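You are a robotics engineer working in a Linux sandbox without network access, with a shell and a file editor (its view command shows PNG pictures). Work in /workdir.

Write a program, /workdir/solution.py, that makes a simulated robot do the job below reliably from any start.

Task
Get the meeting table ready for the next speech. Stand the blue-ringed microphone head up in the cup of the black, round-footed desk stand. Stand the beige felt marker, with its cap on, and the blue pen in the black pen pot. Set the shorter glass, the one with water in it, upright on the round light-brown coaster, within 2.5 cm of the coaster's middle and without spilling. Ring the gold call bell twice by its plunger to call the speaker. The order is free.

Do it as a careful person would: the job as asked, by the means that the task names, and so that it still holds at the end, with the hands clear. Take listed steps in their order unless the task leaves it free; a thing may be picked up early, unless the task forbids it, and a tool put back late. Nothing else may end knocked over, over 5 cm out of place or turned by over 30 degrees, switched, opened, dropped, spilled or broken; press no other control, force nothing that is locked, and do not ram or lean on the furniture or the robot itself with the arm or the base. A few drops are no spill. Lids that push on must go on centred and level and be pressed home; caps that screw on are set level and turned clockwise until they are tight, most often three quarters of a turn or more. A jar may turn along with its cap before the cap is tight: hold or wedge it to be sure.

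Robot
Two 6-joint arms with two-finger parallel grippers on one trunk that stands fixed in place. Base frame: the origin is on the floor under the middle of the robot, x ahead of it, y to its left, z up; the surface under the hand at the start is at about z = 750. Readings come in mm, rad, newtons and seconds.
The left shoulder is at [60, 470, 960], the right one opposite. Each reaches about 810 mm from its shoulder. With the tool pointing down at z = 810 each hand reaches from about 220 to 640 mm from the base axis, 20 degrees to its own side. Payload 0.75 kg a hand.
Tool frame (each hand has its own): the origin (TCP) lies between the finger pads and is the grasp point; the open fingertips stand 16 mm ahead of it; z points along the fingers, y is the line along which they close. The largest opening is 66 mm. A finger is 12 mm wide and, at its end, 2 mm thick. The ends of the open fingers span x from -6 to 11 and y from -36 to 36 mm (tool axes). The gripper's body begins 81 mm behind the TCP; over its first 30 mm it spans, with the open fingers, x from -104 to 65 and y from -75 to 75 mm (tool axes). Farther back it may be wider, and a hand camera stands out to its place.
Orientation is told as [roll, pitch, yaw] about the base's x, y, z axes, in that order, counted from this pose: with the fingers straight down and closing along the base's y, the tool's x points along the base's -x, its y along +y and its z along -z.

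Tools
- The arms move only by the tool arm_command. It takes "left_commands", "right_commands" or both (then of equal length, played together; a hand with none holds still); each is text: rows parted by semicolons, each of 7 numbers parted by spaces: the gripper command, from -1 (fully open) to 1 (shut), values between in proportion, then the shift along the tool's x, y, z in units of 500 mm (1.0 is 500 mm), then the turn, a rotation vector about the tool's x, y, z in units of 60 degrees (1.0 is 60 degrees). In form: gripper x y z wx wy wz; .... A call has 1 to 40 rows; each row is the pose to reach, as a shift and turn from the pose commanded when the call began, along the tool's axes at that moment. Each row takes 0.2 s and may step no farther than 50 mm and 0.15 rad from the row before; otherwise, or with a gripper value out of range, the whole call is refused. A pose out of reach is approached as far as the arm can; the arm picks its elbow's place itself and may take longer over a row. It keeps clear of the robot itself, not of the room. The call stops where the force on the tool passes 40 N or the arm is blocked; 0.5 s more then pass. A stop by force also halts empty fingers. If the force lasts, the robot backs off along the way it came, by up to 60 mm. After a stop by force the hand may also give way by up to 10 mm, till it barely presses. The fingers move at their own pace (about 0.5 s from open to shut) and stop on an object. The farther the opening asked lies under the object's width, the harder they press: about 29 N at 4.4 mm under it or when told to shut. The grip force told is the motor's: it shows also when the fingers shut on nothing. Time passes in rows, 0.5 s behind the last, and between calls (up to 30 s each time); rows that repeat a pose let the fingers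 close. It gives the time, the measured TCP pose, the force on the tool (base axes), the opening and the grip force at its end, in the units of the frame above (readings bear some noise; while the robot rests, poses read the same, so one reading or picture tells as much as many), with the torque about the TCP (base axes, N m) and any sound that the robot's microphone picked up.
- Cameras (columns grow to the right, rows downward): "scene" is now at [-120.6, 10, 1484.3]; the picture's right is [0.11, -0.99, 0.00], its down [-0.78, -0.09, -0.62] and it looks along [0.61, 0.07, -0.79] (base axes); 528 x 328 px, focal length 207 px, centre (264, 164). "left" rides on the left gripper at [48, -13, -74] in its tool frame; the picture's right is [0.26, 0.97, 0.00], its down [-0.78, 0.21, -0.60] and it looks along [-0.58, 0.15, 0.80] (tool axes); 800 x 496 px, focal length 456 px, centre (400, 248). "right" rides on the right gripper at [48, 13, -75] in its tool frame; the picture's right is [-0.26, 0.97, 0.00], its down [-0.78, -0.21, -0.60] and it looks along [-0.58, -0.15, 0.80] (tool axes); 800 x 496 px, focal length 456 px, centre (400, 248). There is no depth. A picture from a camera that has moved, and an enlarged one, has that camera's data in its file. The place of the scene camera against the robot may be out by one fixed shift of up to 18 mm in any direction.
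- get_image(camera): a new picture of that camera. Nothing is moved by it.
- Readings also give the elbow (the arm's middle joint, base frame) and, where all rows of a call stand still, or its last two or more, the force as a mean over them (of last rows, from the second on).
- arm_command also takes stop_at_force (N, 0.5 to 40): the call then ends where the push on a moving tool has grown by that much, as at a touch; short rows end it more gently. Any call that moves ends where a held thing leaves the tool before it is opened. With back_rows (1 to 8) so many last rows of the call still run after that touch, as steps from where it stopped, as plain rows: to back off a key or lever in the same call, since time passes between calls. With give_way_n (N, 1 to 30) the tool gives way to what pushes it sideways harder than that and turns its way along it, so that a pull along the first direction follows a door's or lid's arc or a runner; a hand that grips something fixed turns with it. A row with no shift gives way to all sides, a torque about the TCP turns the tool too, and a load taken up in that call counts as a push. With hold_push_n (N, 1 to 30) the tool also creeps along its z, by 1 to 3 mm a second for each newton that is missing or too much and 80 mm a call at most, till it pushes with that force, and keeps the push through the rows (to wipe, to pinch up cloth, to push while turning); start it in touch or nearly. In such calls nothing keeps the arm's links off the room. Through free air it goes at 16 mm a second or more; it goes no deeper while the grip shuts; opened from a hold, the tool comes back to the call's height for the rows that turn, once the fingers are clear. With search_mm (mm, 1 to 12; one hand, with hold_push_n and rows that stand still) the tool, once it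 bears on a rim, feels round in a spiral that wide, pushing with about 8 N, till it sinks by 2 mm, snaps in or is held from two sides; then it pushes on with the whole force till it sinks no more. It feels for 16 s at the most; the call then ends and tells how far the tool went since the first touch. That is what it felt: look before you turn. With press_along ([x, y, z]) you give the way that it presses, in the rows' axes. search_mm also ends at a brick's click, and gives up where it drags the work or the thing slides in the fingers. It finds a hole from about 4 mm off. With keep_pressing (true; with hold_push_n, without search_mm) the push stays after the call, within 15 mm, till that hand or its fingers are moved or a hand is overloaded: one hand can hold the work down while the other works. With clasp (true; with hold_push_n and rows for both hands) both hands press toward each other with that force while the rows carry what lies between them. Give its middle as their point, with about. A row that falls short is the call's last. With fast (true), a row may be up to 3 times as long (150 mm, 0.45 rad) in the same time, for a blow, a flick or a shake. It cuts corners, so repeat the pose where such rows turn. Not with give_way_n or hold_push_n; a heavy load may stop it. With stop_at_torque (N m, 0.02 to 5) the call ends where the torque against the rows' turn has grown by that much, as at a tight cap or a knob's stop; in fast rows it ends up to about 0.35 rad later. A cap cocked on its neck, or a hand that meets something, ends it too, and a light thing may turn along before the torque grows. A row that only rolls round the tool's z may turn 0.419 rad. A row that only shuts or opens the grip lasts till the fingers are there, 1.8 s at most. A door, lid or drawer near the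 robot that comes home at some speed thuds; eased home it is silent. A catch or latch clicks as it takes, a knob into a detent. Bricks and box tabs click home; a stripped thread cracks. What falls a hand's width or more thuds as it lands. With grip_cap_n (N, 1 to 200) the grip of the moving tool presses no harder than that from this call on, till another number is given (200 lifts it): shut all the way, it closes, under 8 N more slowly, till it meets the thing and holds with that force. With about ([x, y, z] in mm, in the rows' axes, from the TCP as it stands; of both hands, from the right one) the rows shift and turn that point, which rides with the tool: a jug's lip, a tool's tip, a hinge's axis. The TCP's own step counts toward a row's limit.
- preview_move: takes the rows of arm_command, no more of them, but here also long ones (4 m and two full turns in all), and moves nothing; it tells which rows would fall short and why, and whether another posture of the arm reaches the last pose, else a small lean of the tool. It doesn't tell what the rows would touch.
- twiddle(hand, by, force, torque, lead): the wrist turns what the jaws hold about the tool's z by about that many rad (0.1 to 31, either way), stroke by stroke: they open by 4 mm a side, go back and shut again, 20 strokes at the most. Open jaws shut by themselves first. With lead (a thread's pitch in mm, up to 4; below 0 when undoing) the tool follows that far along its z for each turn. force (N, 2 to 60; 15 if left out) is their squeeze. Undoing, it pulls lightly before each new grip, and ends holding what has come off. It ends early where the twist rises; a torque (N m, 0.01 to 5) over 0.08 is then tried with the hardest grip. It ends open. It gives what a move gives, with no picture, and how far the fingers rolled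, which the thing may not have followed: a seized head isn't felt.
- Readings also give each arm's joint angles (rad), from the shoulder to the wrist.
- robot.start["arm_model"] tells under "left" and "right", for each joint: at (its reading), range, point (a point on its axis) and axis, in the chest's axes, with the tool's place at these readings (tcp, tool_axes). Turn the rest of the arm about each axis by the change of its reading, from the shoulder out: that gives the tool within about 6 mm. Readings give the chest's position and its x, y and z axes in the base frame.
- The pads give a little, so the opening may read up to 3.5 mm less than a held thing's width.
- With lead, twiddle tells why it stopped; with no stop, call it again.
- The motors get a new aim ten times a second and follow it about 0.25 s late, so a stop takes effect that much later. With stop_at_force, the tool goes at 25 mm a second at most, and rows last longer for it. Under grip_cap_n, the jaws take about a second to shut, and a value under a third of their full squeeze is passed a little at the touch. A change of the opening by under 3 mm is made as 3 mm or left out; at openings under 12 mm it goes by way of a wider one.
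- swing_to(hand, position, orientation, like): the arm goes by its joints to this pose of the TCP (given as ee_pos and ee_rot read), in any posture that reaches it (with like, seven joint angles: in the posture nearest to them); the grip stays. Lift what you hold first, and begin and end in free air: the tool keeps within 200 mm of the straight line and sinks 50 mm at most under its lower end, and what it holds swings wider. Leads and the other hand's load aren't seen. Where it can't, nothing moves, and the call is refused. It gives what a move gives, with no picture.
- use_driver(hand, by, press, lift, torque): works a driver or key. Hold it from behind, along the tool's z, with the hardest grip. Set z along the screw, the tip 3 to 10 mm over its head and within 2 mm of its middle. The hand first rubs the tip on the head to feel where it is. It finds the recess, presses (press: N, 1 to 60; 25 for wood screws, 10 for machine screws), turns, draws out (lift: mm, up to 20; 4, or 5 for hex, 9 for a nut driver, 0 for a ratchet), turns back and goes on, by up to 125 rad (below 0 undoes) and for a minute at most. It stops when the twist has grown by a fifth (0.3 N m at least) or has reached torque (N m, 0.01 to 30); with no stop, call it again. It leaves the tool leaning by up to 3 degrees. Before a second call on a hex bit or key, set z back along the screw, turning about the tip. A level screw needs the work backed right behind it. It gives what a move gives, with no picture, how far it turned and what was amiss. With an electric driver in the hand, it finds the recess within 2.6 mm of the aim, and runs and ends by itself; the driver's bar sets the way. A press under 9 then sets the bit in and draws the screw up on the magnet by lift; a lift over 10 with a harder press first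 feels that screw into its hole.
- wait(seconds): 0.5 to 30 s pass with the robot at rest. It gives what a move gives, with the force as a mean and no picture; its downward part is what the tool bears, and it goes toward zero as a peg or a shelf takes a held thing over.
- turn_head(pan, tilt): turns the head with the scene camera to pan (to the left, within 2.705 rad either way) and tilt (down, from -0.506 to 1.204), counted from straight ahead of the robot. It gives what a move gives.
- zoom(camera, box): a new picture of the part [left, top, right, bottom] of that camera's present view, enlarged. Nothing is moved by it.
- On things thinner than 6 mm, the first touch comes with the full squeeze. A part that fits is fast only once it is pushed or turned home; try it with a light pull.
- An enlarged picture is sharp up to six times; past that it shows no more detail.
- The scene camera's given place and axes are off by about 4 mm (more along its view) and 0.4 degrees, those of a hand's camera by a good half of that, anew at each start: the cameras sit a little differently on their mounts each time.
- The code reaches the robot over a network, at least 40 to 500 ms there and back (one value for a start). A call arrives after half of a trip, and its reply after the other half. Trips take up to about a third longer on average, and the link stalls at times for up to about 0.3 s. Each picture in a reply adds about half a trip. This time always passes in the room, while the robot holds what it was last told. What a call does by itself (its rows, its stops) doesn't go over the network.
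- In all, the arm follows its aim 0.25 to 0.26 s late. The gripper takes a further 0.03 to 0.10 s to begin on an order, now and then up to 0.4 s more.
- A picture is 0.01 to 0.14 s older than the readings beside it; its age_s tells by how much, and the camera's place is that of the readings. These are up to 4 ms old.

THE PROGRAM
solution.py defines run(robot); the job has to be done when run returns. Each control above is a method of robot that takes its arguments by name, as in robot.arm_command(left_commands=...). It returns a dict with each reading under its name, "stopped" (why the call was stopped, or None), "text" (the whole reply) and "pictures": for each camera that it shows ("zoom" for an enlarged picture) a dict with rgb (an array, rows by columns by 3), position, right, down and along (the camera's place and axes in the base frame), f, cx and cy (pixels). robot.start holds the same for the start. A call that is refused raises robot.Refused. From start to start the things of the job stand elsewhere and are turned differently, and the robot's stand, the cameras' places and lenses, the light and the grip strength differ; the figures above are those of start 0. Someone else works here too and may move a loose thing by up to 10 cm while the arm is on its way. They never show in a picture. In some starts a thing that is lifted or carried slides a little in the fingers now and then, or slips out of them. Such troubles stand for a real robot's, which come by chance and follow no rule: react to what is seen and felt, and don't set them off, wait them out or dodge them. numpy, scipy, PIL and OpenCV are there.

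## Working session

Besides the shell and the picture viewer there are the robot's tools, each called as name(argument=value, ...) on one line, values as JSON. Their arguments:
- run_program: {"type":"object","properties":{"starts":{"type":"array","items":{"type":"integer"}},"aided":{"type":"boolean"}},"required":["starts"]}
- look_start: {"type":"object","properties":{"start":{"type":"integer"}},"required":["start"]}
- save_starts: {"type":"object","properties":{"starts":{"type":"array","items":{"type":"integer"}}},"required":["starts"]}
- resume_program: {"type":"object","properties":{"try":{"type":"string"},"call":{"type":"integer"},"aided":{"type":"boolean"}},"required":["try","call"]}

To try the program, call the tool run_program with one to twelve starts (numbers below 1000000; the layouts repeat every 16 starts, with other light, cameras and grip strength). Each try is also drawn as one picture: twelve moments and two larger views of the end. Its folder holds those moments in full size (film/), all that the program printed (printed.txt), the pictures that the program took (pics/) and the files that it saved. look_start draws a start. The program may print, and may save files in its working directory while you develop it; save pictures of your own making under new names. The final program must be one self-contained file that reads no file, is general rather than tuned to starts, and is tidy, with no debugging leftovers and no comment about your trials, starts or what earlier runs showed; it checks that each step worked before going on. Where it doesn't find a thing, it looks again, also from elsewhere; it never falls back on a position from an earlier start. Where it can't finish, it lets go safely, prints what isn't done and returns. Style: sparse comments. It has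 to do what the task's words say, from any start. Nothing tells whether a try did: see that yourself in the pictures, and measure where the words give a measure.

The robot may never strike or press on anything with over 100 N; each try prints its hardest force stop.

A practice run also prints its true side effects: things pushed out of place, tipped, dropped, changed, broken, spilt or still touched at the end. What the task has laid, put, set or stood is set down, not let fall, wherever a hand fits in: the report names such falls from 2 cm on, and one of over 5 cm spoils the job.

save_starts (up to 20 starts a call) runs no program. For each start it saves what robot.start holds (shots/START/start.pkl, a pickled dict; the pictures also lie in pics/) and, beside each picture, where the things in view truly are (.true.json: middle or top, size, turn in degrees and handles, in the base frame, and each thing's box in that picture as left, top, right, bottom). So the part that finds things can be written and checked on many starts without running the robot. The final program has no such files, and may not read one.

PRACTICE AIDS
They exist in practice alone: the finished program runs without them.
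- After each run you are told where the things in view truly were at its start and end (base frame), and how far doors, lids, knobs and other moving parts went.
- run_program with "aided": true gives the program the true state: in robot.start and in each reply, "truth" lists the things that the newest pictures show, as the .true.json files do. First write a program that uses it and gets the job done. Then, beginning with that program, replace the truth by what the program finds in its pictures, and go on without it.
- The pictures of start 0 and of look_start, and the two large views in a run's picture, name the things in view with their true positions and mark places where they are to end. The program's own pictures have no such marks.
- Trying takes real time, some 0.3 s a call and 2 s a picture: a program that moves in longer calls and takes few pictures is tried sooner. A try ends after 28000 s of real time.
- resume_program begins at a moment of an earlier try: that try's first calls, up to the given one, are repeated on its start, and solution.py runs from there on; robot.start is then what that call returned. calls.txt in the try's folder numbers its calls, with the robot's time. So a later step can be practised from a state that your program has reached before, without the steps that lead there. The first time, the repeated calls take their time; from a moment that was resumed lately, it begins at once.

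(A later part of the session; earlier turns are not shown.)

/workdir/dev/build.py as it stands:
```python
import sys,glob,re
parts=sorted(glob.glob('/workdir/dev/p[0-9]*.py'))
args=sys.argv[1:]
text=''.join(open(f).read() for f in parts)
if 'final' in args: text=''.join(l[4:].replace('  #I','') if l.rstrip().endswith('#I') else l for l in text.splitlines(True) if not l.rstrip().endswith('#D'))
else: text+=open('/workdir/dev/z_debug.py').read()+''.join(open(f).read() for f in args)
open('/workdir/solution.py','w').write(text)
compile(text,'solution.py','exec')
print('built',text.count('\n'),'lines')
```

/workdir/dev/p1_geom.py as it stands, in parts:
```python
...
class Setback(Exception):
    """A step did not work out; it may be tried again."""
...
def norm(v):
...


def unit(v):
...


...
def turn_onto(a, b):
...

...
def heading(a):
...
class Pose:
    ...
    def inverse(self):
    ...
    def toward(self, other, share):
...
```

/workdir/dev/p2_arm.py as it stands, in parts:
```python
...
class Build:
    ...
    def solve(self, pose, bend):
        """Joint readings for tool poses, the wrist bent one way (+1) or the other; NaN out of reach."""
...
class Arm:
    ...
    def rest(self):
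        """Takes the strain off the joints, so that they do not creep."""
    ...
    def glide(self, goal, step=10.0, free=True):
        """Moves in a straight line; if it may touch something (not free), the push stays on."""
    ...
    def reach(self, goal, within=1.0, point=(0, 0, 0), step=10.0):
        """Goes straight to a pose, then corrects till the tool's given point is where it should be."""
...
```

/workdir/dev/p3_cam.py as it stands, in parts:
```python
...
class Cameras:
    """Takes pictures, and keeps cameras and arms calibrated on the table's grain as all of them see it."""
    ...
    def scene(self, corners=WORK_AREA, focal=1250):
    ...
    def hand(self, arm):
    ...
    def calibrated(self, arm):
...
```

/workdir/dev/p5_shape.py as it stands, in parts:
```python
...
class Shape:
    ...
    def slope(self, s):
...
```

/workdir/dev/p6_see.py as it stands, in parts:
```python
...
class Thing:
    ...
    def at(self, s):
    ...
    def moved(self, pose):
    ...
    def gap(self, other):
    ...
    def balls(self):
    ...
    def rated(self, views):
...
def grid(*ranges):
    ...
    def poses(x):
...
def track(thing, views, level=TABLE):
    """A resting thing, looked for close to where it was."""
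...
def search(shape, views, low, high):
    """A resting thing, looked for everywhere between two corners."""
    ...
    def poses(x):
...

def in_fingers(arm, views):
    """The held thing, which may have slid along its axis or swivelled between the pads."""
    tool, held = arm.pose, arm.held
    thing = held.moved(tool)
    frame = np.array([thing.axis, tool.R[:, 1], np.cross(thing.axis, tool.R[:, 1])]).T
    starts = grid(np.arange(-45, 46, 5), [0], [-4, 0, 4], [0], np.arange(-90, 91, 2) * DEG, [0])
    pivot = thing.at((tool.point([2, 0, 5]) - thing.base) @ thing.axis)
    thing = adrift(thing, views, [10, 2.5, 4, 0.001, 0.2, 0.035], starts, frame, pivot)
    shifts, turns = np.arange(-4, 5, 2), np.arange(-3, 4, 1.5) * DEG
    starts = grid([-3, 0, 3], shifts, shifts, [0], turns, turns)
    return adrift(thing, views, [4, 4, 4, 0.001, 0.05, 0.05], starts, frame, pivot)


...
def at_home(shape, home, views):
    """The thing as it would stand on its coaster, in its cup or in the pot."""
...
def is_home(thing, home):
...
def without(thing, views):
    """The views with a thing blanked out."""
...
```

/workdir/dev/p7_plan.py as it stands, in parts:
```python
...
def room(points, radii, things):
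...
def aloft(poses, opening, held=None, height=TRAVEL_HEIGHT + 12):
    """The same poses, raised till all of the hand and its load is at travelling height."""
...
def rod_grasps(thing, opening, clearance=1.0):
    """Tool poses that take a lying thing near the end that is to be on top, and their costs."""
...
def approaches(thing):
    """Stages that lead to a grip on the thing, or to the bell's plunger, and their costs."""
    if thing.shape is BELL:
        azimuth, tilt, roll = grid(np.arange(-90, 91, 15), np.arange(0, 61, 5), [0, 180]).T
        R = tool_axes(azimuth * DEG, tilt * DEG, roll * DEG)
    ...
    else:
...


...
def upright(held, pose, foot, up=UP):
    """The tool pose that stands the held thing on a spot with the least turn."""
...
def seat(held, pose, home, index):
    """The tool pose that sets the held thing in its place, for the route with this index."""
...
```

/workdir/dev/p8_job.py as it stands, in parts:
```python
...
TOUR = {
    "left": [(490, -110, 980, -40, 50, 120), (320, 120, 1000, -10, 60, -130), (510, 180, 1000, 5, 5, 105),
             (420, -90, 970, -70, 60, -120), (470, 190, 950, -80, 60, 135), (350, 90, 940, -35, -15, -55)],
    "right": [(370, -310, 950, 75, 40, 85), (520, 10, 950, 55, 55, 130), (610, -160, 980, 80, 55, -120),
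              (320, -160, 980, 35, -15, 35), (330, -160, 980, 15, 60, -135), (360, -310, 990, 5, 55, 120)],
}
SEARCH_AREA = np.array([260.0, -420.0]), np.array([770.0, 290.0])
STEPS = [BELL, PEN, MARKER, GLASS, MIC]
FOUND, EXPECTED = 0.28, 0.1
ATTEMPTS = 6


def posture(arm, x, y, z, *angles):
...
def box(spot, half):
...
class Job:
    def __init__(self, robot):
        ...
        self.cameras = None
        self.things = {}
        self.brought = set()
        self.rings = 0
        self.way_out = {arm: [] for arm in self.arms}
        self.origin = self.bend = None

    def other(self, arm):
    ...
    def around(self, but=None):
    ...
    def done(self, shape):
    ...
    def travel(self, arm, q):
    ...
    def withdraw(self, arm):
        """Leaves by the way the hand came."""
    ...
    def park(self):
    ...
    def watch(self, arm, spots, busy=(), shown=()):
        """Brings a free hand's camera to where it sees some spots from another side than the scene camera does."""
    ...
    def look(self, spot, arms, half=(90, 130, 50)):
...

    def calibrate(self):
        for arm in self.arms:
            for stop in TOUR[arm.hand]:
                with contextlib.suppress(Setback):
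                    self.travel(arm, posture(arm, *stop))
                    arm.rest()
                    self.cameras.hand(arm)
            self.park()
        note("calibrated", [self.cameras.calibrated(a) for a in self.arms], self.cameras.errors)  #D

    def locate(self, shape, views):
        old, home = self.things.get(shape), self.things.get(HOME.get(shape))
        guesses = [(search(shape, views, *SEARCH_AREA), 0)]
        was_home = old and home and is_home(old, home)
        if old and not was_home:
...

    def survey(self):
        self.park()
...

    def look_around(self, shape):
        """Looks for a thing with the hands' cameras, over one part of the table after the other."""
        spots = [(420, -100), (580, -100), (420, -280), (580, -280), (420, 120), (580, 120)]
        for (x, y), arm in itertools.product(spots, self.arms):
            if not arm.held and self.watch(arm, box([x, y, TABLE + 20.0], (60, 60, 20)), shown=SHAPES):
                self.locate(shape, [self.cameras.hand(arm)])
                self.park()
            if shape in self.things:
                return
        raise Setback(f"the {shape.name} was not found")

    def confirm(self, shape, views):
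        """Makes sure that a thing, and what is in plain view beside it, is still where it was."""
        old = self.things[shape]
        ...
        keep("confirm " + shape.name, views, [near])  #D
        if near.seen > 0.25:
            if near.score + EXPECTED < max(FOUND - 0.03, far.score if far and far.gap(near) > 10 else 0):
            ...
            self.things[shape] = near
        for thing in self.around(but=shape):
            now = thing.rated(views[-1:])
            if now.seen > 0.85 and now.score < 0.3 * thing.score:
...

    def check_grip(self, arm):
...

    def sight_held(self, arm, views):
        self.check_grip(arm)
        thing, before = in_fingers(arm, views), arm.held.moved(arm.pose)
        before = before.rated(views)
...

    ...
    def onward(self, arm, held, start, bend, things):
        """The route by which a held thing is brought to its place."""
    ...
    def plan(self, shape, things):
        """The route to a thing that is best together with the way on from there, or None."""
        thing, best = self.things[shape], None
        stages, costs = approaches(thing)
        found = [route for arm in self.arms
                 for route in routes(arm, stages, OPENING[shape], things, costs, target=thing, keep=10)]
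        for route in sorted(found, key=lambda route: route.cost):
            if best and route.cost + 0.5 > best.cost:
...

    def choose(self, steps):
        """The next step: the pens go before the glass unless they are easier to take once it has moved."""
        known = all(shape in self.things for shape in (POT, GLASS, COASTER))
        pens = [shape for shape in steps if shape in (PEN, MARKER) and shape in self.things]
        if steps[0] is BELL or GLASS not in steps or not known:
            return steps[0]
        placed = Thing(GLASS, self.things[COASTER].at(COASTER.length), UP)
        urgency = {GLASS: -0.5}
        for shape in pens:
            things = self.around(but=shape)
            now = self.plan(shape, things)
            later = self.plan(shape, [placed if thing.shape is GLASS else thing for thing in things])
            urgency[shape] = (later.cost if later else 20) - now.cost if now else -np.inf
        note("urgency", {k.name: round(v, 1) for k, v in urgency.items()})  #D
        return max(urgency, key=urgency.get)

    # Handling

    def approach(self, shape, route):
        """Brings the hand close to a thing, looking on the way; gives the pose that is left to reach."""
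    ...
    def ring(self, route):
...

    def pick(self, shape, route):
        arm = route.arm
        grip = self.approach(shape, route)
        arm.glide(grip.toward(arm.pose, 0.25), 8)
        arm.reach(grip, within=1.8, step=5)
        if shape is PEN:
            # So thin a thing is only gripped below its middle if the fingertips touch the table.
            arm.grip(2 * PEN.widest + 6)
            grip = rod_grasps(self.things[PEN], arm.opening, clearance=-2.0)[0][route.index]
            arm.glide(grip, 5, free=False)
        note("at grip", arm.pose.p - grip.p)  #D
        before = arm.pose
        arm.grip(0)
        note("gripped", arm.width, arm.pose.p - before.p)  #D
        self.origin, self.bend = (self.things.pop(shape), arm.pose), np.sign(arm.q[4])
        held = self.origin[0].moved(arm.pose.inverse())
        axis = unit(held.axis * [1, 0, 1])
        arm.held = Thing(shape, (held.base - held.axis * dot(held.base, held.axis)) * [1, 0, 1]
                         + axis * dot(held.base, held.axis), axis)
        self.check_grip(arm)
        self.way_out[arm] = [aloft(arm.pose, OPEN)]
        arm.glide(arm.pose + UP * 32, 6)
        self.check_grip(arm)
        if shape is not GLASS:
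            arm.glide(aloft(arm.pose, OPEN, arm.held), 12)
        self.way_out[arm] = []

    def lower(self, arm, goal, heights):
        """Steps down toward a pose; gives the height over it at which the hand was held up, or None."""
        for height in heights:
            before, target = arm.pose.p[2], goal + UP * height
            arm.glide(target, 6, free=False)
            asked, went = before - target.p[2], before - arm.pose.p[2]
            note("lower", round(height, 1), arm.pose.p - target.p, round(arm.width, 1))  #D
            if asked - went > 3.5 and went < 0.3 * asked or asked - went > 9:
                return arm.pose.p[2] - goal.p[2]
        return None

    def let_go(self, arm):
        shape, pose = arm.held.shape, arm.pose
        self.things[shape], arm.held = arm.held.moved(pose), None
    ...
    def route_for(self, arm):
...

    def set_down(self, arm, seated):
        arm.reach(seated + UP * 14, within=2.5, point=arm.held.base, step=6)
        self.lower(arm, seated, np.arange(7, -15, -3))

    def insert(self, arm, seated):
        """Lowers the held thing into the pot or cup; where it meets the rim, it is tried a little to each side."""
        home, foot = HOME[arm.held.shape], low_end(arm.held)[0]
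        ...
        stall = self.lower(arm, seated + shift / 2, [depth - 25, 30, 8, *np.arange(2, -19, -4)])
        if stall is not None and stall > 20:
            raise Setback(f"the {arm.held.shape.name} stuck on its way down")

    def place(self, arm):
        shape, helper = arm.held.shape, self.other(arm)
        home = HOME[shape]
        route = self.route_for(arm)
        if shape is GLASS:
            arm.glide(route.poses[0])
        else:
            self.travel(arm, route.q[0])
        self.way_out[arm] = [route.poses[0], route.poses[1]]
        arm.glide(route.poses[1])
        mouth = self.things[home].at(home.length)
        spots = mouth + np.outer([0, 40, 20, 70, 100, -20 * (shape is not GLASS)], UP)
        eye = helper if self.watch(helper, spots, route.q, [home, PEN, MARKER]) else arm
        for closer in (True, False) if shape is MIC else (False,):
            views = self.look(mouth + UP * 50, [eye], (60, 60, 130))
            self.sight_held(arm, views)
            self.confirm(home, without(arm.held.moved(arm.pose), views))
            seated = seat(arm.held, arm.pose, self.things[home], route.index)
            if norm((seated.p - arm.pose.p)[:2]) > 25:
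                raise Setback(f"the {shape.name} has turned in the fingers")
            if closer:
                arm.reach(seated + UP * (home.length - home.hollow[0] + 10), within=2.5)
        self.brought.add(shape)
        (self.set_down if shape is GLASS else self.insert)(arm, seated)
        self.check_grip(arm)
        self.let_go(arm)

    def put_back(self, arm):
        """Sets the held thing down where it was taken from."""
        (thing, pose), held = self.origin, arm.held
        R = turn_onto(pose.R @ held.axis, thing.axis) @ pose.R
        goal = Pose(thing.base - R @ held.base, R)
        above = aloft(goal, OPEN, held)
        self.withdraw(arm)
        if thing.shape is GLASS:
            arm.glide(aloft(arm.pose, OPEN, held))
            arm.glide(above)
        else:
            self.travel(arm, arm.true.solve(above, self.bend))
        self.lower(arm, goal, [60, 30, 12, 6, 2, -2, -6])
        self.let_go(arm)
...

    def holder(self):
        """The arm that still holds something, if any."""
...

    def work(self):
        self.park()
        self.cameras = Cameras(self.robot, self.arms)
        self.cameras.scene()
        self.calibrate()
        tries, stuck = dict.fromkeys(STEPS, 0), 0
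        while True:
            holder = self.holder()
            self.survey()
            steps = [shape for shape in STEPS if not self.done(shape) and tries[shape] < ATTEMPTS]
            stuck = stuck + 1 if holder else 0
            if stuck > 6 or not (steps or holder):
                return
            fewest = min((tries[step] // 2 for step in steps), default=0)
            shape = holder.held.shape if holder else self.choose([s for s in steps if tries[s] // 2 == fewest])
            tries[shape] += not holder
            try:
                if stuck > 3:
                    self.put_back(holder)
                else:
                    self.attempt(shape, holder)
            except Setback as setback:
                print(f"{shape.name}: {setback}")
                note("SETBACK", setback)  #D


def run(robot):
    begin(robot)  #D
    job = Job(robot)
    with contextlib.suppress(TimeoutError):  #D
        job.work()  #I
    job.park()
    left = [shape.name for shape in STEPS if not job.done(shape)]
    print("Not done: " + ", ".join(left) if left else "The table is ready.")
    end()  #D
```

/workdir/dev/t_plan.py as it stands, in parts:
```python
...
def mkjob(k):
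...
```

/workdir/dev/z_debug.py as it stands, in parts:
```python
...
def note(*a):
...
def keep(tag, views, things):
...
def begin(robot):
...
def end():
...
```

View /workdir/tmp/m.png

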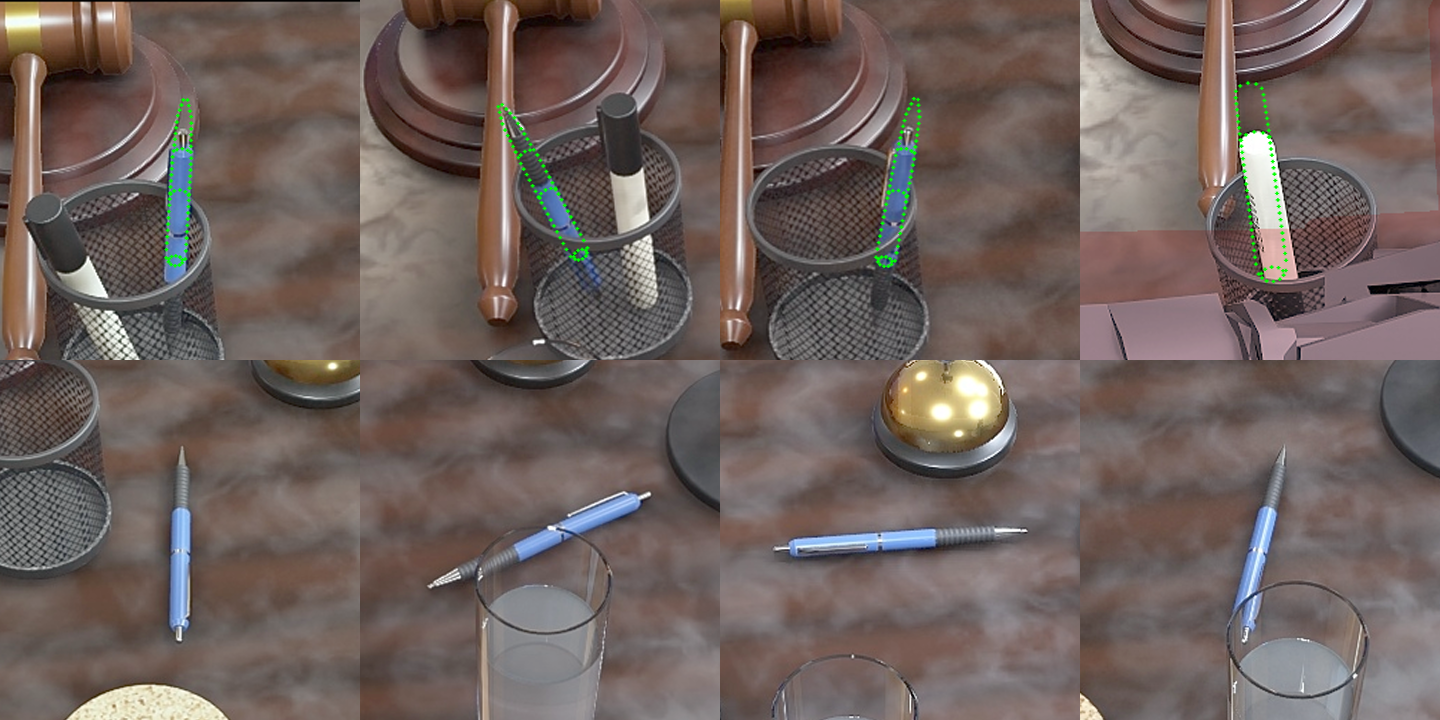

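```bash
cd /workdir; cp dev/p8_job.py tmp/p8_013.py; python - <<'EOF'
J='dev/p8_job.py'
s=open(J).read()
def sub(a,b):
    global s
    assert s.count(a)==1,(s.count(a),a); s=s.replace(a,b)
def between(a,b,new):
    global s
    i=s.index(a); j=s.index(b,i); s=s[:i]+new+s[j:]

sub('''FOUND, EXPECTED = 0.28, 0.1
ATTEMPTS = 6
''','''FOUND, EXPECTED = 0.27, 0.1
ATTEMPTS = 8
''')
sub('''        self.things = {}
        self.brought = set()
''','''        self.things = {}
        self.first_scores = {}
        self.taken = set()
        self.missed = []
''')
sub('''        self.origin = self.bend = None
''','''        self.origin = self.bend = self.narrowest = None
''')
between('    def locate(self','    def survey','''    def convincing(self, thing):
        """Whether a find at a new place looks as the thing did at first, and is not one of the others."""
        middles, sizes = thing.balls()
        others = [other for other in self.around(but=thing.shape)
                  if other.score > thing.score and {other.shape, thing.shape} != {GLASS, COASTER}]
        return (thing.score > max(FOUND, 0.6 * self.first_scores.get(thing.shape, 0))
                and room(middles, 0, others) > 0)

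    def locate(self, shape, views, area=SEARCH_AREA):
        old, home = self.things.get(shape), self.things.get(HOME.get(shape))
        was_home = old and home and is_home(old, home)
        found = search(shape, views, *area)
        guesses = [(found, 0)] if found and self.convincing(found) else []
        if old:
            guesses.append((old.rated(views), 2 * EXPECTED) if was_home else (track(old, views), EXPECTED))
        if home and shape in self.taken:
            guesses.append((at_home(shape, home, views), EXPECTED * (1.4 if was_home else 0.5)))
        guesses = [(thing, thing.score + bonus) for thing, bonus in guesses if thing.score > 0.15]
        note("locate", shape.name, found and round(found.score, 2), [(t.base, round(t.score, 2)) for t, _ in guesses if t])  #D
        thing, score = max(guesses, key=lambda guess: guess[1], default=(None, 0))
        if score > FOUND:
            self.things[shape] = thing
            self.first_scores.setdefault(shape, thing.score)
        elif old and old.rated(views).seen > 0.5:
            del self.things[shape]

''')
between('    def look_around(self','    def confirm','''    def look_around(self, shape):
        """Looks for a thing with the hands' cameras, over one part of the table after the other."""
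        for spot in grid([420, 590], [-90, 120, -300, -510]):
            for arm in sorted(self.arms, key=lambda arm: arm.side * spot[1]):
                if not arm.held and self.watch(arm, box([*spot, TABLE + 20], (60, 60, 20)), shown=SHAPES):
                    self.locate(shape, [self.cameras.hand(arm)], (spot - 180, spot + 180))
                    self.park()
                    break
            if shape in self.things:
                return
        raise Setback(f"the {shape.name} was not found")

''')
between('        if near.seen > 0.25:','        for thing in self.around(but=shape):\n            now','''        moved = far and far.gap(near) > 10 and far.score > near.score + EXPECTED and self.convincing(far)
        if moved or near.seen > 0.25 and near.score < 0.15:
            self.things[shape] = far if moved else old
            raise Setback(f"the {shape.name} is not where it was")
        if near.seen > 0.25:
            self.things[shape] = near
''')
sub('''    def sight_held(self, arm, views):
        self.check_grip(arm)
''','''    def glass_slide(self, arm):
        """How far the glass has newly slid down: it widens upward, so the opening tells."""
        self.check_grip(arm)
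        self.narrowest = min(self.narrowest, arm.width)
        slide = (arm.width - self.narrowest) / (2 * GLASS.slope(60))
        if slide < 7:
            return 0
        note("glass slid", slide)  #D
        arm.held.base, self.narrowest = arm.held.at(-slide), arm.width
        return slide

    def sight_held(self, arm, views):
        self.check_grip(arm)
''')
sub('''        stages, costs = approaches(thing)
''','''        stages, costs = approaches(thing)
        for pose in self.missed:
            costs = costs + 2 * (norm(stages[-1].p - pose.p) < 15) * (np.einsum("nij,ij->n", stages[-1].R, pose.R) > 2.9)
''')
between('    def choose(self','    # Handling','''    def choose(self, steps):
        """The next step: pen, marker, glass, unless one of them is much easier to take once the glass has moved."""
        if steps[0] is BELL or GLASS not in steps or not {POT, GLASS, COASTER} <= set(self.things):
            return steps[0]
        placed = Thing(GLASS, self.things[COASTER].at(COASTER.length), UP)
        gain = -1.5
        for shape in (PEN, MARKER):
            if shape in steps and shape in self.things:
                things = self.around(but=shape)
                now = self.plan(shape, things)
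                later = now and self.plan(shape, [placed if thing.shape is GLASS else thing for thing in things])
                note("urgency", shape.name, now and round(now.cost, 1), later and round(later.cost, 1))  #D
                if now and (not later or later.cost > now.cost + gain):
                    return shape
                gain = 1.0
        return GLASS

''')
between('    def pick(self','    def lower','''    def pick(self, shape, route):
        arm = route.arm
        grip = self.approach(shape, route)
        self.missed.append(grip)
        arm.glide(grip.toward(arm.pose, 0.25), 8)
        arm.reach(grip, within=1.8, step=5)
        if norm(arm.pose.p - grip.p) > 7:
            raise Setback(f"the fingers were held up before the {shape.name}")
        if shape is PEN:
            # So thin a thing is only gripped below its middle if the fingertips touch the table.
            arm.grip(2 * PEN.widest + 6)
            grip = rod_grasps(self.things[PEN], arm.opening, clearance=-2.0)[0][route.index]
            arm.glide(grip, 5, free=False)
        note("at grip", arm.pose.p - grip.p)  #D
        before = arm.pose  #D
        self.narrowest = arm.grip(0)
        note("gripped", arm.width, arm.pose.p - before.p)  #D
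        self.origin, self.bend = (self.things.pop(shape), arm.pose), np.sign(arm.q[4])
        arm.held = centred(self.origin[0].moved(arm.pose.inverse()))
        self.check_grip(arm)
        self.missed.pop()
        self.taken.add(shape)
        self.way_out[arm] = [aloft(arm.pose, OPEN)]
        arm.glide(arm.pose + UP * 32, 6)
        self.check_grip(arm)
        if shape is not GLASS:
            arm.glide(aloft(arm.pose, OPEN, arm.held), 12)
        elif self.glass_slide(arm):
            self.put_back(arm)
            raise Setback("the glass slid in the fingers")
        self.way_out[arm] = []

    def carry(self, arm, stops):
        """Takes the glass along in short moves, and lifts it again wherever it has slid."""
        raised = 0
        for stop in stops:
            start = arm.pose + UP * -raised
            for share in np.linspace(0, 1, int(norm(stop.p - start.p) / 30 + 0.9) + 1)[1:]:
                arm.glide(start.toward(stop, share) + UP * raised)
                slide = self.glass_slide(arm)
                if slide:
                    raised += slide
                    arm.glide(arm.pose + UP * slide, 6)

''')
between('    def set_down(self','    def insert','''    def set_down(self, arm, seated):
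        if arm.pose.p[2] > seated.p[2] + 14:
            arm.reach(seated + UP * 14, within=2.5, point=arm.held.base, step=6)
        self.lower(arm, seated, np.arange(min(7, arm.pose.p[2] - seated.p[2]), -20, -3))

''')
sub('''        if stall is not None and stall > 20:
            raise Setback(f"the {arm.held.shape.name} stuck on its way down")
''','''        return stall
''')
between('    def place(self','    def holder','''    def place(self, arm):
        shape, helper = arm.held.shape, self.other(arm)
        home = HOME[shape]
        route = self.route_for(arm)
        if shape is GLASS:
            self.carry(arm, route.poses[:2])
        else:
            self.travel(arm, route.q[0])
            self.way_out[arm] = route.poses[:2]
            arm.glide(route.poses[1])
        mouth = self.things[home].at(home.length)
        spots = mouth + np.outer([0, 40, 20, 70, 100, -20 * (shape is not GLASS)], UP)
        eyes = [helper if self.watch(helper, spots, route.q, [home, PEN, MARKER]) else arm]

        def sight():
            views = self.look(mouth + UP * 50, eyes, (60, 60, 130))
            self.glass_slide(arm) if shape is GLASS else self.sight_held(arm, views)
            self.confirm(home, without(arm.held.moved(arm.pose), views))
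            seated = seat(arm.held, arm.pose, self.things[home], route.index)
            if norm((seated.p - arm.pose.p)[:2]) > 25:
                raise Setback(f"the {shape.name} has turned in the fingers")
            return seated

        seated = sight()
        if shape is MIC:
            arm.reach(seated + UP * (home.length - home.hollow[0] + 10), within=2.5)
            seated = sight()
        if shape is GLASS:
            self.set_down(arm, seated)
        else:
            self.insert(arm, seated)
            views = self.look(mouth + UP * 50, eyes, (60, 60, 130))
            self.confirm(home, without(arm.held.moved(arm.pose), views))
        self.check_grip(arm)
        self.let_go(arm)
        views = self.look(mouth + UP * 50, eyes, (60, 60, 130))
        for placed in self.taken:
            if HOME[placed] is home:
                self.locate(placed, views, (mouth[:2] - 200, mouth[:2] + 200))
        keep("placed", views, [self.things[shape]] if shape in self.things else [])  #D

    def put_back(self, arm):
        """Sets the held thing down where it was taken from."""
        (thing, pose), held = self.origin, arm.held
        R = turn_onto(pose.R @ held.axis, thing.axis) @ pose.R
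        goal = Pose(thing.base - R @ held.base, R)
        if thing.shape is GLASS:
            self.carry(arm, [goal + UP * max(arm.pose.p[2] - goal.p[2], 0)])
            self.set_down(arm, upright(held, goal, thing.base))
        else:
            self.withdraw(arm)
            self.travel(arm, arm.true.solve(aloft(goal, OPEN, held), self.bend))
            self.lower(arm, goal, [60, 30, 12, 6, 2, -2, -6])
        self.let_go(arm)

    def attempt(self, shape, holder):
        for needed in {HOME.get(shape, shape)} | (set() if holder else {shape}):
            if needed not in self.things:
                self.look_around(needed)
        if holder:
            return self.place(holder)
        route = self.plan(shape, self.around(but=shape))
        if not route:
            raise Setback(f"the {shape.name} cannot be reached")
        note("plan", shape.name, route.arm.hand, round(route.cost, 2), np.degrees(route.q[-1]).round(), route.poses[-1].R[:, 2])  #D
        if shape is BELL:
            return self.ring(route)
        self.pick(shape, route)
        self.place(route.arm)

''')
sub('''        return stall
''','''        if stall is not None and stall > 20:
            raise Setback(f"the {arm.held.shape.name} stuck on its way down")
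''')
open(J,'w').write(s)
S='dev/p6_see.py'
s=open(S).read()
sub('''def in_fingers(arm, views):''','''def centred(held):
    """A thing in the tool's frame, as the shutting fingers draw it to the plane between them."""
    along, axis = dot(held.base, held.axis), unit(held.axis * [1, 0, 1])
    return Thing(held.shape, (held.base - held.axis * along) * [1, 0, 1] + axis * along, axis)


def in_fingers(arm, views):''')
open(S,'w').write(s)
EOF
cat > dev/t_cover.py <<'EOF'
import sys
args=sys.argv[1:];__name__='x'
exec(open('dev/t_plan.py').read())
for seed in map(int,args):
    rng=np.random.default_rng(seed);job=mkjob(seed%16);job.park()
    if BELL not in job.things: job.things[BELL]=Thing(BELL,np.array([650,-100,750.]),UP)
    sh=[PEN,PEN,MARKER,POT,STAND,MIC,GLASS,COASTER,BELL][rng.integers(9)];t=job.things[sh]
    for _ in range(200):
        d=heading(np.array(rng.uniform(0,6.28)))*rng.uniform(50,100);n=Thing(sh,t.base+d,t.axis)
        m,r=n.balls()
        if room(m,r,job.around(sh))>10 and n.at(sh.length/2)[0]>310 and n.at(sh.length/2)[1]<225 and not (n.at(sh.length/2)[0]>520 and 60<n.at(sh.length/2)[1]<170): job.things[sh]=n;break
    steps=list(STEPS);msg=f'{seed} moved {sh.name} to {job.things[sh].at(sh.length/2)[:2].round()} {job.things[sh].axis[:2]}:';late=[]
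    while steps:
        s=job.choose(steps);steps.remove(s)
        r=job.plan(s,job.around(s))
        if not r:
            msg+=f' {s.name[:4]} NONE'
            if s not in late: late.append(s);steps.append(s)
            continue
        msg+=f' {s.name[:4]} {r.arm.hand[0]}{r.cost:.1f}'
        if s is not BELL:
            g=r.poses[-1];held=job.things.pop(s).moved(g.inverse());o=job.onward(r.arm,held,g,np.sign(r.q[0,4]),job.around());job.things[s]=held.moved(o.poses[2])
    print(msg,flush=True)
EOF
(timeout 570 python dev/t_cover.py $(seq 0 24) > tmp/c1.txt 2>&1 &); timeout 570 python dev/t_cover.py $(seq 25 49) > tmp/c2.txt 2>&1; cat tmp/c1.txt tmp/c2.txt
```

```text
0 moved coaster to [382.  25.] [0. 0.]: bell r1.4 wate r0.9 pen r1.6 mark l2.0 micr r0.5
1 moved desk stand to [ 604. -248.] [0. 0.]: bell r1.2 pen r4.0 mark l2.0 wate r0.9 micr r0.5
2 moved coaster to [363. 163.] [0. 0.]: bell r1.4 pen r5.5 mark l4.2 wate l1.8 micr r0.5
3 moved coaster to [324.  63.] [0. 0.]: bell r0.9 pen r3.2 mark l2.3 wate l0.9 micr r0.4
4 moved water glass to [461. -55.] [0. 0.]: bell r1.4 mark l1.9 wate r0.9 pen r3.2 micr r0.5
5 moved water glass to [331. -76.] [0. 0.]: bell r1.4 pen r4.5 mark l2.1 wate r0.9 micr r0.5
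6 moved desk stand to [ 562. -223.] [0. 0.]: bell r2.4 pen r2.0 mark l2.2 wate l0.9 micr r0.5
7 moved bell to [ 721. -204.] [0. 0.]: bell r1.7 pen r2.3 mark l2.3 wate r0.9 micr r0.4
8 moved water glass to [ 400. -130.] [0. 0.]: bell r1.4 wate r1.0 pen r1.7 mark l2.2 micr r0.5
9 moved pen pot to [545. -15.] [0. 0.]: bell r1.5 wate l0.9 pen r1.3 mark l2.6 micr r0.5
10 moved water glass to [387. -47.] [0. 0.]: bell r1.4 pen r3.2 mark l2.0 wate r0.9 micr r0.5
11 moved pen to [ 484. -133.] [0.21 0.98]: bell r1.2 pen r1.8 mark l2.3 wate l0.9 micr r0.4
12 moved microphone to [ 366. -187.] [0.99 0.13]: bell r1.4 pen r3.1 mark l2.0 wate l0.9 micr r0.5
13 moved bell to [ 705. -172.] [0. 0.]: bell r1.7 pen l1.1 mark l2.0 wate r0.9 micr r0.5
14 moved pen to [ 378. -202.] [-1.   -0.09]: bell r0.9 pen r2.4 mark l1.8 wate r0.9 micr r0.4
15 moved bell to [ 677. -162.] [0. 0.]: bell r1.6 pen r3.8 mark l2.0 wate l0.9 micr r0.5
16 moved desk stand to [ 643. -217.] [0. 0.]: bell r1.2 mark l1.9 wate l0.9 pen r3.0 micr r0.4
17 moved water glass to [ 417. -111.] [0. 0.]: bell r1.4 pen r6.2 mark l2.0 wate r0.9 micr r0.5
18 moved bell to [735. -51.] [0. 0.]: bell NONE pen r5.5 mark l4.2 wate l1.0 micr r0.5 bell NONE
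19 moved microphone to [ 319. -385.] [0.99 0.13]: bell r0.9 pen r3.2 mark l2.3 wate l0.9 micr r0.6
20 moved bell to [699. -76.] [0. 0.]: bell NONE mark l1.9 wate r1.0 pen r3.2 micr r0.5 bell NONE
21 moved marker to [437. 139.] [0.98 0.18]: bell r1.4 pen r4.5 mark l2.1 wate r0.9 micr r0.5
22 moved water glass to [372. -48.] [0. 0.]: bell r1.8 pen r2.0 mark l2.2 wate l0.9 micr r0.5
25 moved desk stand to [ 611. -230.] [0. 0.]: bell r1.3 wate l0.9 pen r1.7 mark l2.0 micr r0.4
26 moved coaster to [334. 103.] [0. 0.]: bell r1.4 pen r2.2 mark l2.0 wate r0.9 micr r0.5
27 moved pen to [585. -72.] [0.21 0.98]: bell r1.2 pen r2.2 mark l1.8 wate l0.9 micr r0.4
28 moved microphone to [ 351. -312.] [0.99 0.13]: bell r1.4 pen r2.3 mark l2.0 wate l0.9 micr r0.5
29 moved bell to [ 574. -103.] [0. 0.]: bell r0.5 pen l1.1 mark l2.0 wate r0.9 micr r0.5
30 moved pen to [ 413. -152.] [-1.   -0.09]: bell r0.9 pen r1.7 mark l1.8 wate r0.9 micr r0.4
31 moved desk stand to [ 601. -217.] [0. 0.]: bell r1.5 pen r2.4 mark l2.0 wate l0.9 micr r0.4
32 moved coaster to [330.  72.] [0. 0.]: bell r1.4 wate l0.9 pen r1.6 mark l2.0 micr r0.5
33 moved coaster to [336.  84.] [0. 0.]: bell r1.4 pen r5.6 mark l2.1 wate r0.9 micr r0.5
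34 moved pen to [595.  19.] [-0.02  1.  ]: bell r1.4 pen l3.3 mark l4.0 wate l1.0 micr r0.5
35 moved pen to [ 453. -119.] [ 0.62 -0.79]: bell r0.9 pen r1.9 mark l2.3 wate l0.9 micr r0.4
36 moved pen pot to [574.  26.] [0. 0.]: bell r1.4 mark l2.1 wate r0.9 pen r2.0 micr r0.5
37 moved pen to [578.  -6.] [-0.14 -0.99]: bell r1.4 pen r2.5 mark l2.0 wate r0.9 micr r0.5
38 moved marker to [482. 143.] [0.98 0.18]: bell r1.8 pen r2.0 mark l2.2 wate l0.9 micr r0.5
39 moved bell to [623. -76.] [0. 0.]: bell r1.2 pen r2.3 mark l2.3 wate r0.9 micr r0.4
40 moved microphone to [ 330. -303.] [0.99 0.13]: bell r1.4 pen r2.6 mark l2.0 wate r0.9 micr r0.5
41 moved microphone to [ 343. -303.] [0.99 0.13]: bell r1.4 wate l0.9 pen r1.7 mark l2.0 micr r0.5
42 moved pen to [415. -30.] [0.44 0.9 ]: bell r1.4 wate r0.9 pen r1.9 mark l2.0 micr r0.5
43 moved desk stand to [ 599. -266.] [0. 0.]: bell r1.2 pen r3.1 mark l2.3 wate l0.9 micr r0.5
44 moved water glass to [336.   4.] [0. 0.]: bell r1.4 pen r2.3 mark l2.0 wate l0.9 micr r0.5
45 moved bell to [ 678. -170.] [0. 0.]: bell r2.1 pen l1.1 mark l2.0 wate r0.9 micr r0.5
46 moved desk stand to [ 562. -355.] [0. 0.]: bell r0.8 pen r2.2 mark l1.8 wate r0.9 micr r0.4
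47 moved pen to [462. -34.] [ 0.41 -0.91]: bell r1.4 pen r2.1 mark l2.0 wate l0.9 micr r0.5
48 moved pen to [ 429. -164.] [ 1.   -0.05]: bell r1.4 mark l1.9 wate l0.9 pen r3.0 micr r0.5
49 moved pen to [470. -92.] [ 0.53 -0.85]: bell r1.4 pen l2.8 mark l2.0 wate r0.9 micr r0.5
```

```bash
cd /workdir; grep -h calibrated runs/01[23]_*/out.txt | cut -c1-36; python - <<'EOF'
J='dev/p8_job.py'
s=open(J).read()
def sub(a,b):
    global s
    assert s.count(a)==1,(s.count(a),a); s=s.replace(a,b)
def between(a,b,new):
    global s
    i=s.index(a); j=s.index(b,i) if b else len(s); s=s[:i]+new+s[j:]
between('    def calibrate(self','    def convincing','''    def calibrate(self):
        """Shows each hand's camera the table from several postures, and from more till enough of them matched."""
        for arm in self.arms:
            for shift in (0, 40, -40):
                for x, y, *rest in TOUR[arm.hand]:
                    if not shift or self.cameras.calibrated(arm) < 5:
                        with contextlib.suppress(Setback):
                            self.travel(arm, posture(arm, x, y + shift, *rest))
                            arm.rest()
                            self.cameras.hand(arm)
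            self.park()
        note("calibrated", [self.cameras.calibrated(a) for a in self.arms], self.cameras.errors)  #D

''')
sub('''    def attempt(self, shape, holder):''','''    def give_up(self, arm):
        """Puts the held thing back or, failing that, lowers it till something bears it."""
        with contextlib.suppress(Setback):
            self.put_back(arm)
        if arm.held:
            with contextlib.suppress(Setback):
                self.lower(arm, arm.pose, -np.arange(8, 300, 8))
            self.let_go(arm)

    def attempt(self, shape, holder):''')
between('    def work(self',None,'''    def work(self):
        self.park()
        self.cameras = Cameras(self.robot, self.arms)
        self.cameras.scene()
        self.calibrate()
        tries, stuck = dict.fromkeys(STEPS, 0), 0
        while True:
            holder = self.holder()
            self.survey()
            steps = [shape for shape in STEPS if not self.done(shape) and tries[shape] < ATTEMPTS]
            if not (steps or holder):
                return
            fewest = min((tries[step] // 2 for step in steps), default=0)
            shape = holder.held.shape if holder else self.choose([s for s in steps if tries[s] // 2 == fewest])
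            tries[shape] += not holder
            stuck = stuck + 1 if holder else 0
            try:
                if stuck > 2:
                    self.give_up(holder)
                else:
                    self.attempt(shape, holder)
            except Setback as setback:
                print(f"{shape.name}: {setback}")
                note("SETBACK", setback)  #D

    def finish(self):
        holder = self.holder()
        if holder:
            with contextlib.suppress(Setback):
                self.give_up(holder)
        self.park()
        left = [shape.name for shape in STEPS if not self.done(shape)]
        print("Not done: " + ", ".join(left) if left else "The table is ready.")


def run(robot):
    begin(robot)  #D
    job = Job(robot)
    try:
        job.work()
    except Exception as error:
        print(f"Stopped early: {error!r}")
        import traceback; note(traceback.format_exc())  #D
    job.finish()
    end()  #D
''')
open(J,'w').write(s)
J='dev/p7_plan.py'
s=open(J).read()
sub('np.arange(-90, 91, 15), np.arange(0, 61, 5), [0, 180]','np.arange(-90, 91, 10), np.arange(0, 71, 5), [0, 180]')
open(J,'w').write(s)
J='dev/z_debug.py'
s=open(J).read()
sub("> 800","> 1300")
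open(J,'w').write(s)
EOF
cat > tmp/t.py <<'EOF'
__name__='x'
exec(open('dev/t_plan.py').read())
job=mkjob(2);job.park()
for x in (680,700,720,750):
    row=[]
    for y in (-200,-150,-100,-50,0):
        job.things[BELL]=Thing(BELL,np.array([x,y,750.]),UP);r=job.plan(BELL,job.around(BELL));row.append(f'{r.arm.hand[0]}{r.cost:.1f}/{np.degrees(np.arccos(-r.poses[-1].R[2,2])):.0f}' if r else '---')
    print(x,row)
EOF
python tmp/t.py; python dev/build.py
```

```text
 114 c54    62s calibrated [6, 6] [ 
 132 c54    79s calibrated [6, 6] [ 
 106 c54    58s calibrated [6, 6] [-
 106 c54    58s calibrated [6, 6] [-
 115 c54    55s calibrated [6, 6] [ 
 144 c54    78s calibrated [6, 6] [ 
 118 c54    64s calibrated [6, 6] [-
 110 c54    56s calibrated [6, 4] [-
 134 c51    70s calibrated [6, 6] [-
 127 c54    64s calibrated [6, 6] [ 
680 ['r1.4/45', 'r1.6/50', 'r2.0/55', 'r3.3/55', '---']
700 ['r1.3/45', 'r1.8/55', 'r2.6/60', '---', '---']
720 ['r1.7/50', 'r2.4/60', '---', '---', '---']
750 ['r2.7/60', '---', '---', '---', '---']
built 1782 lines
```

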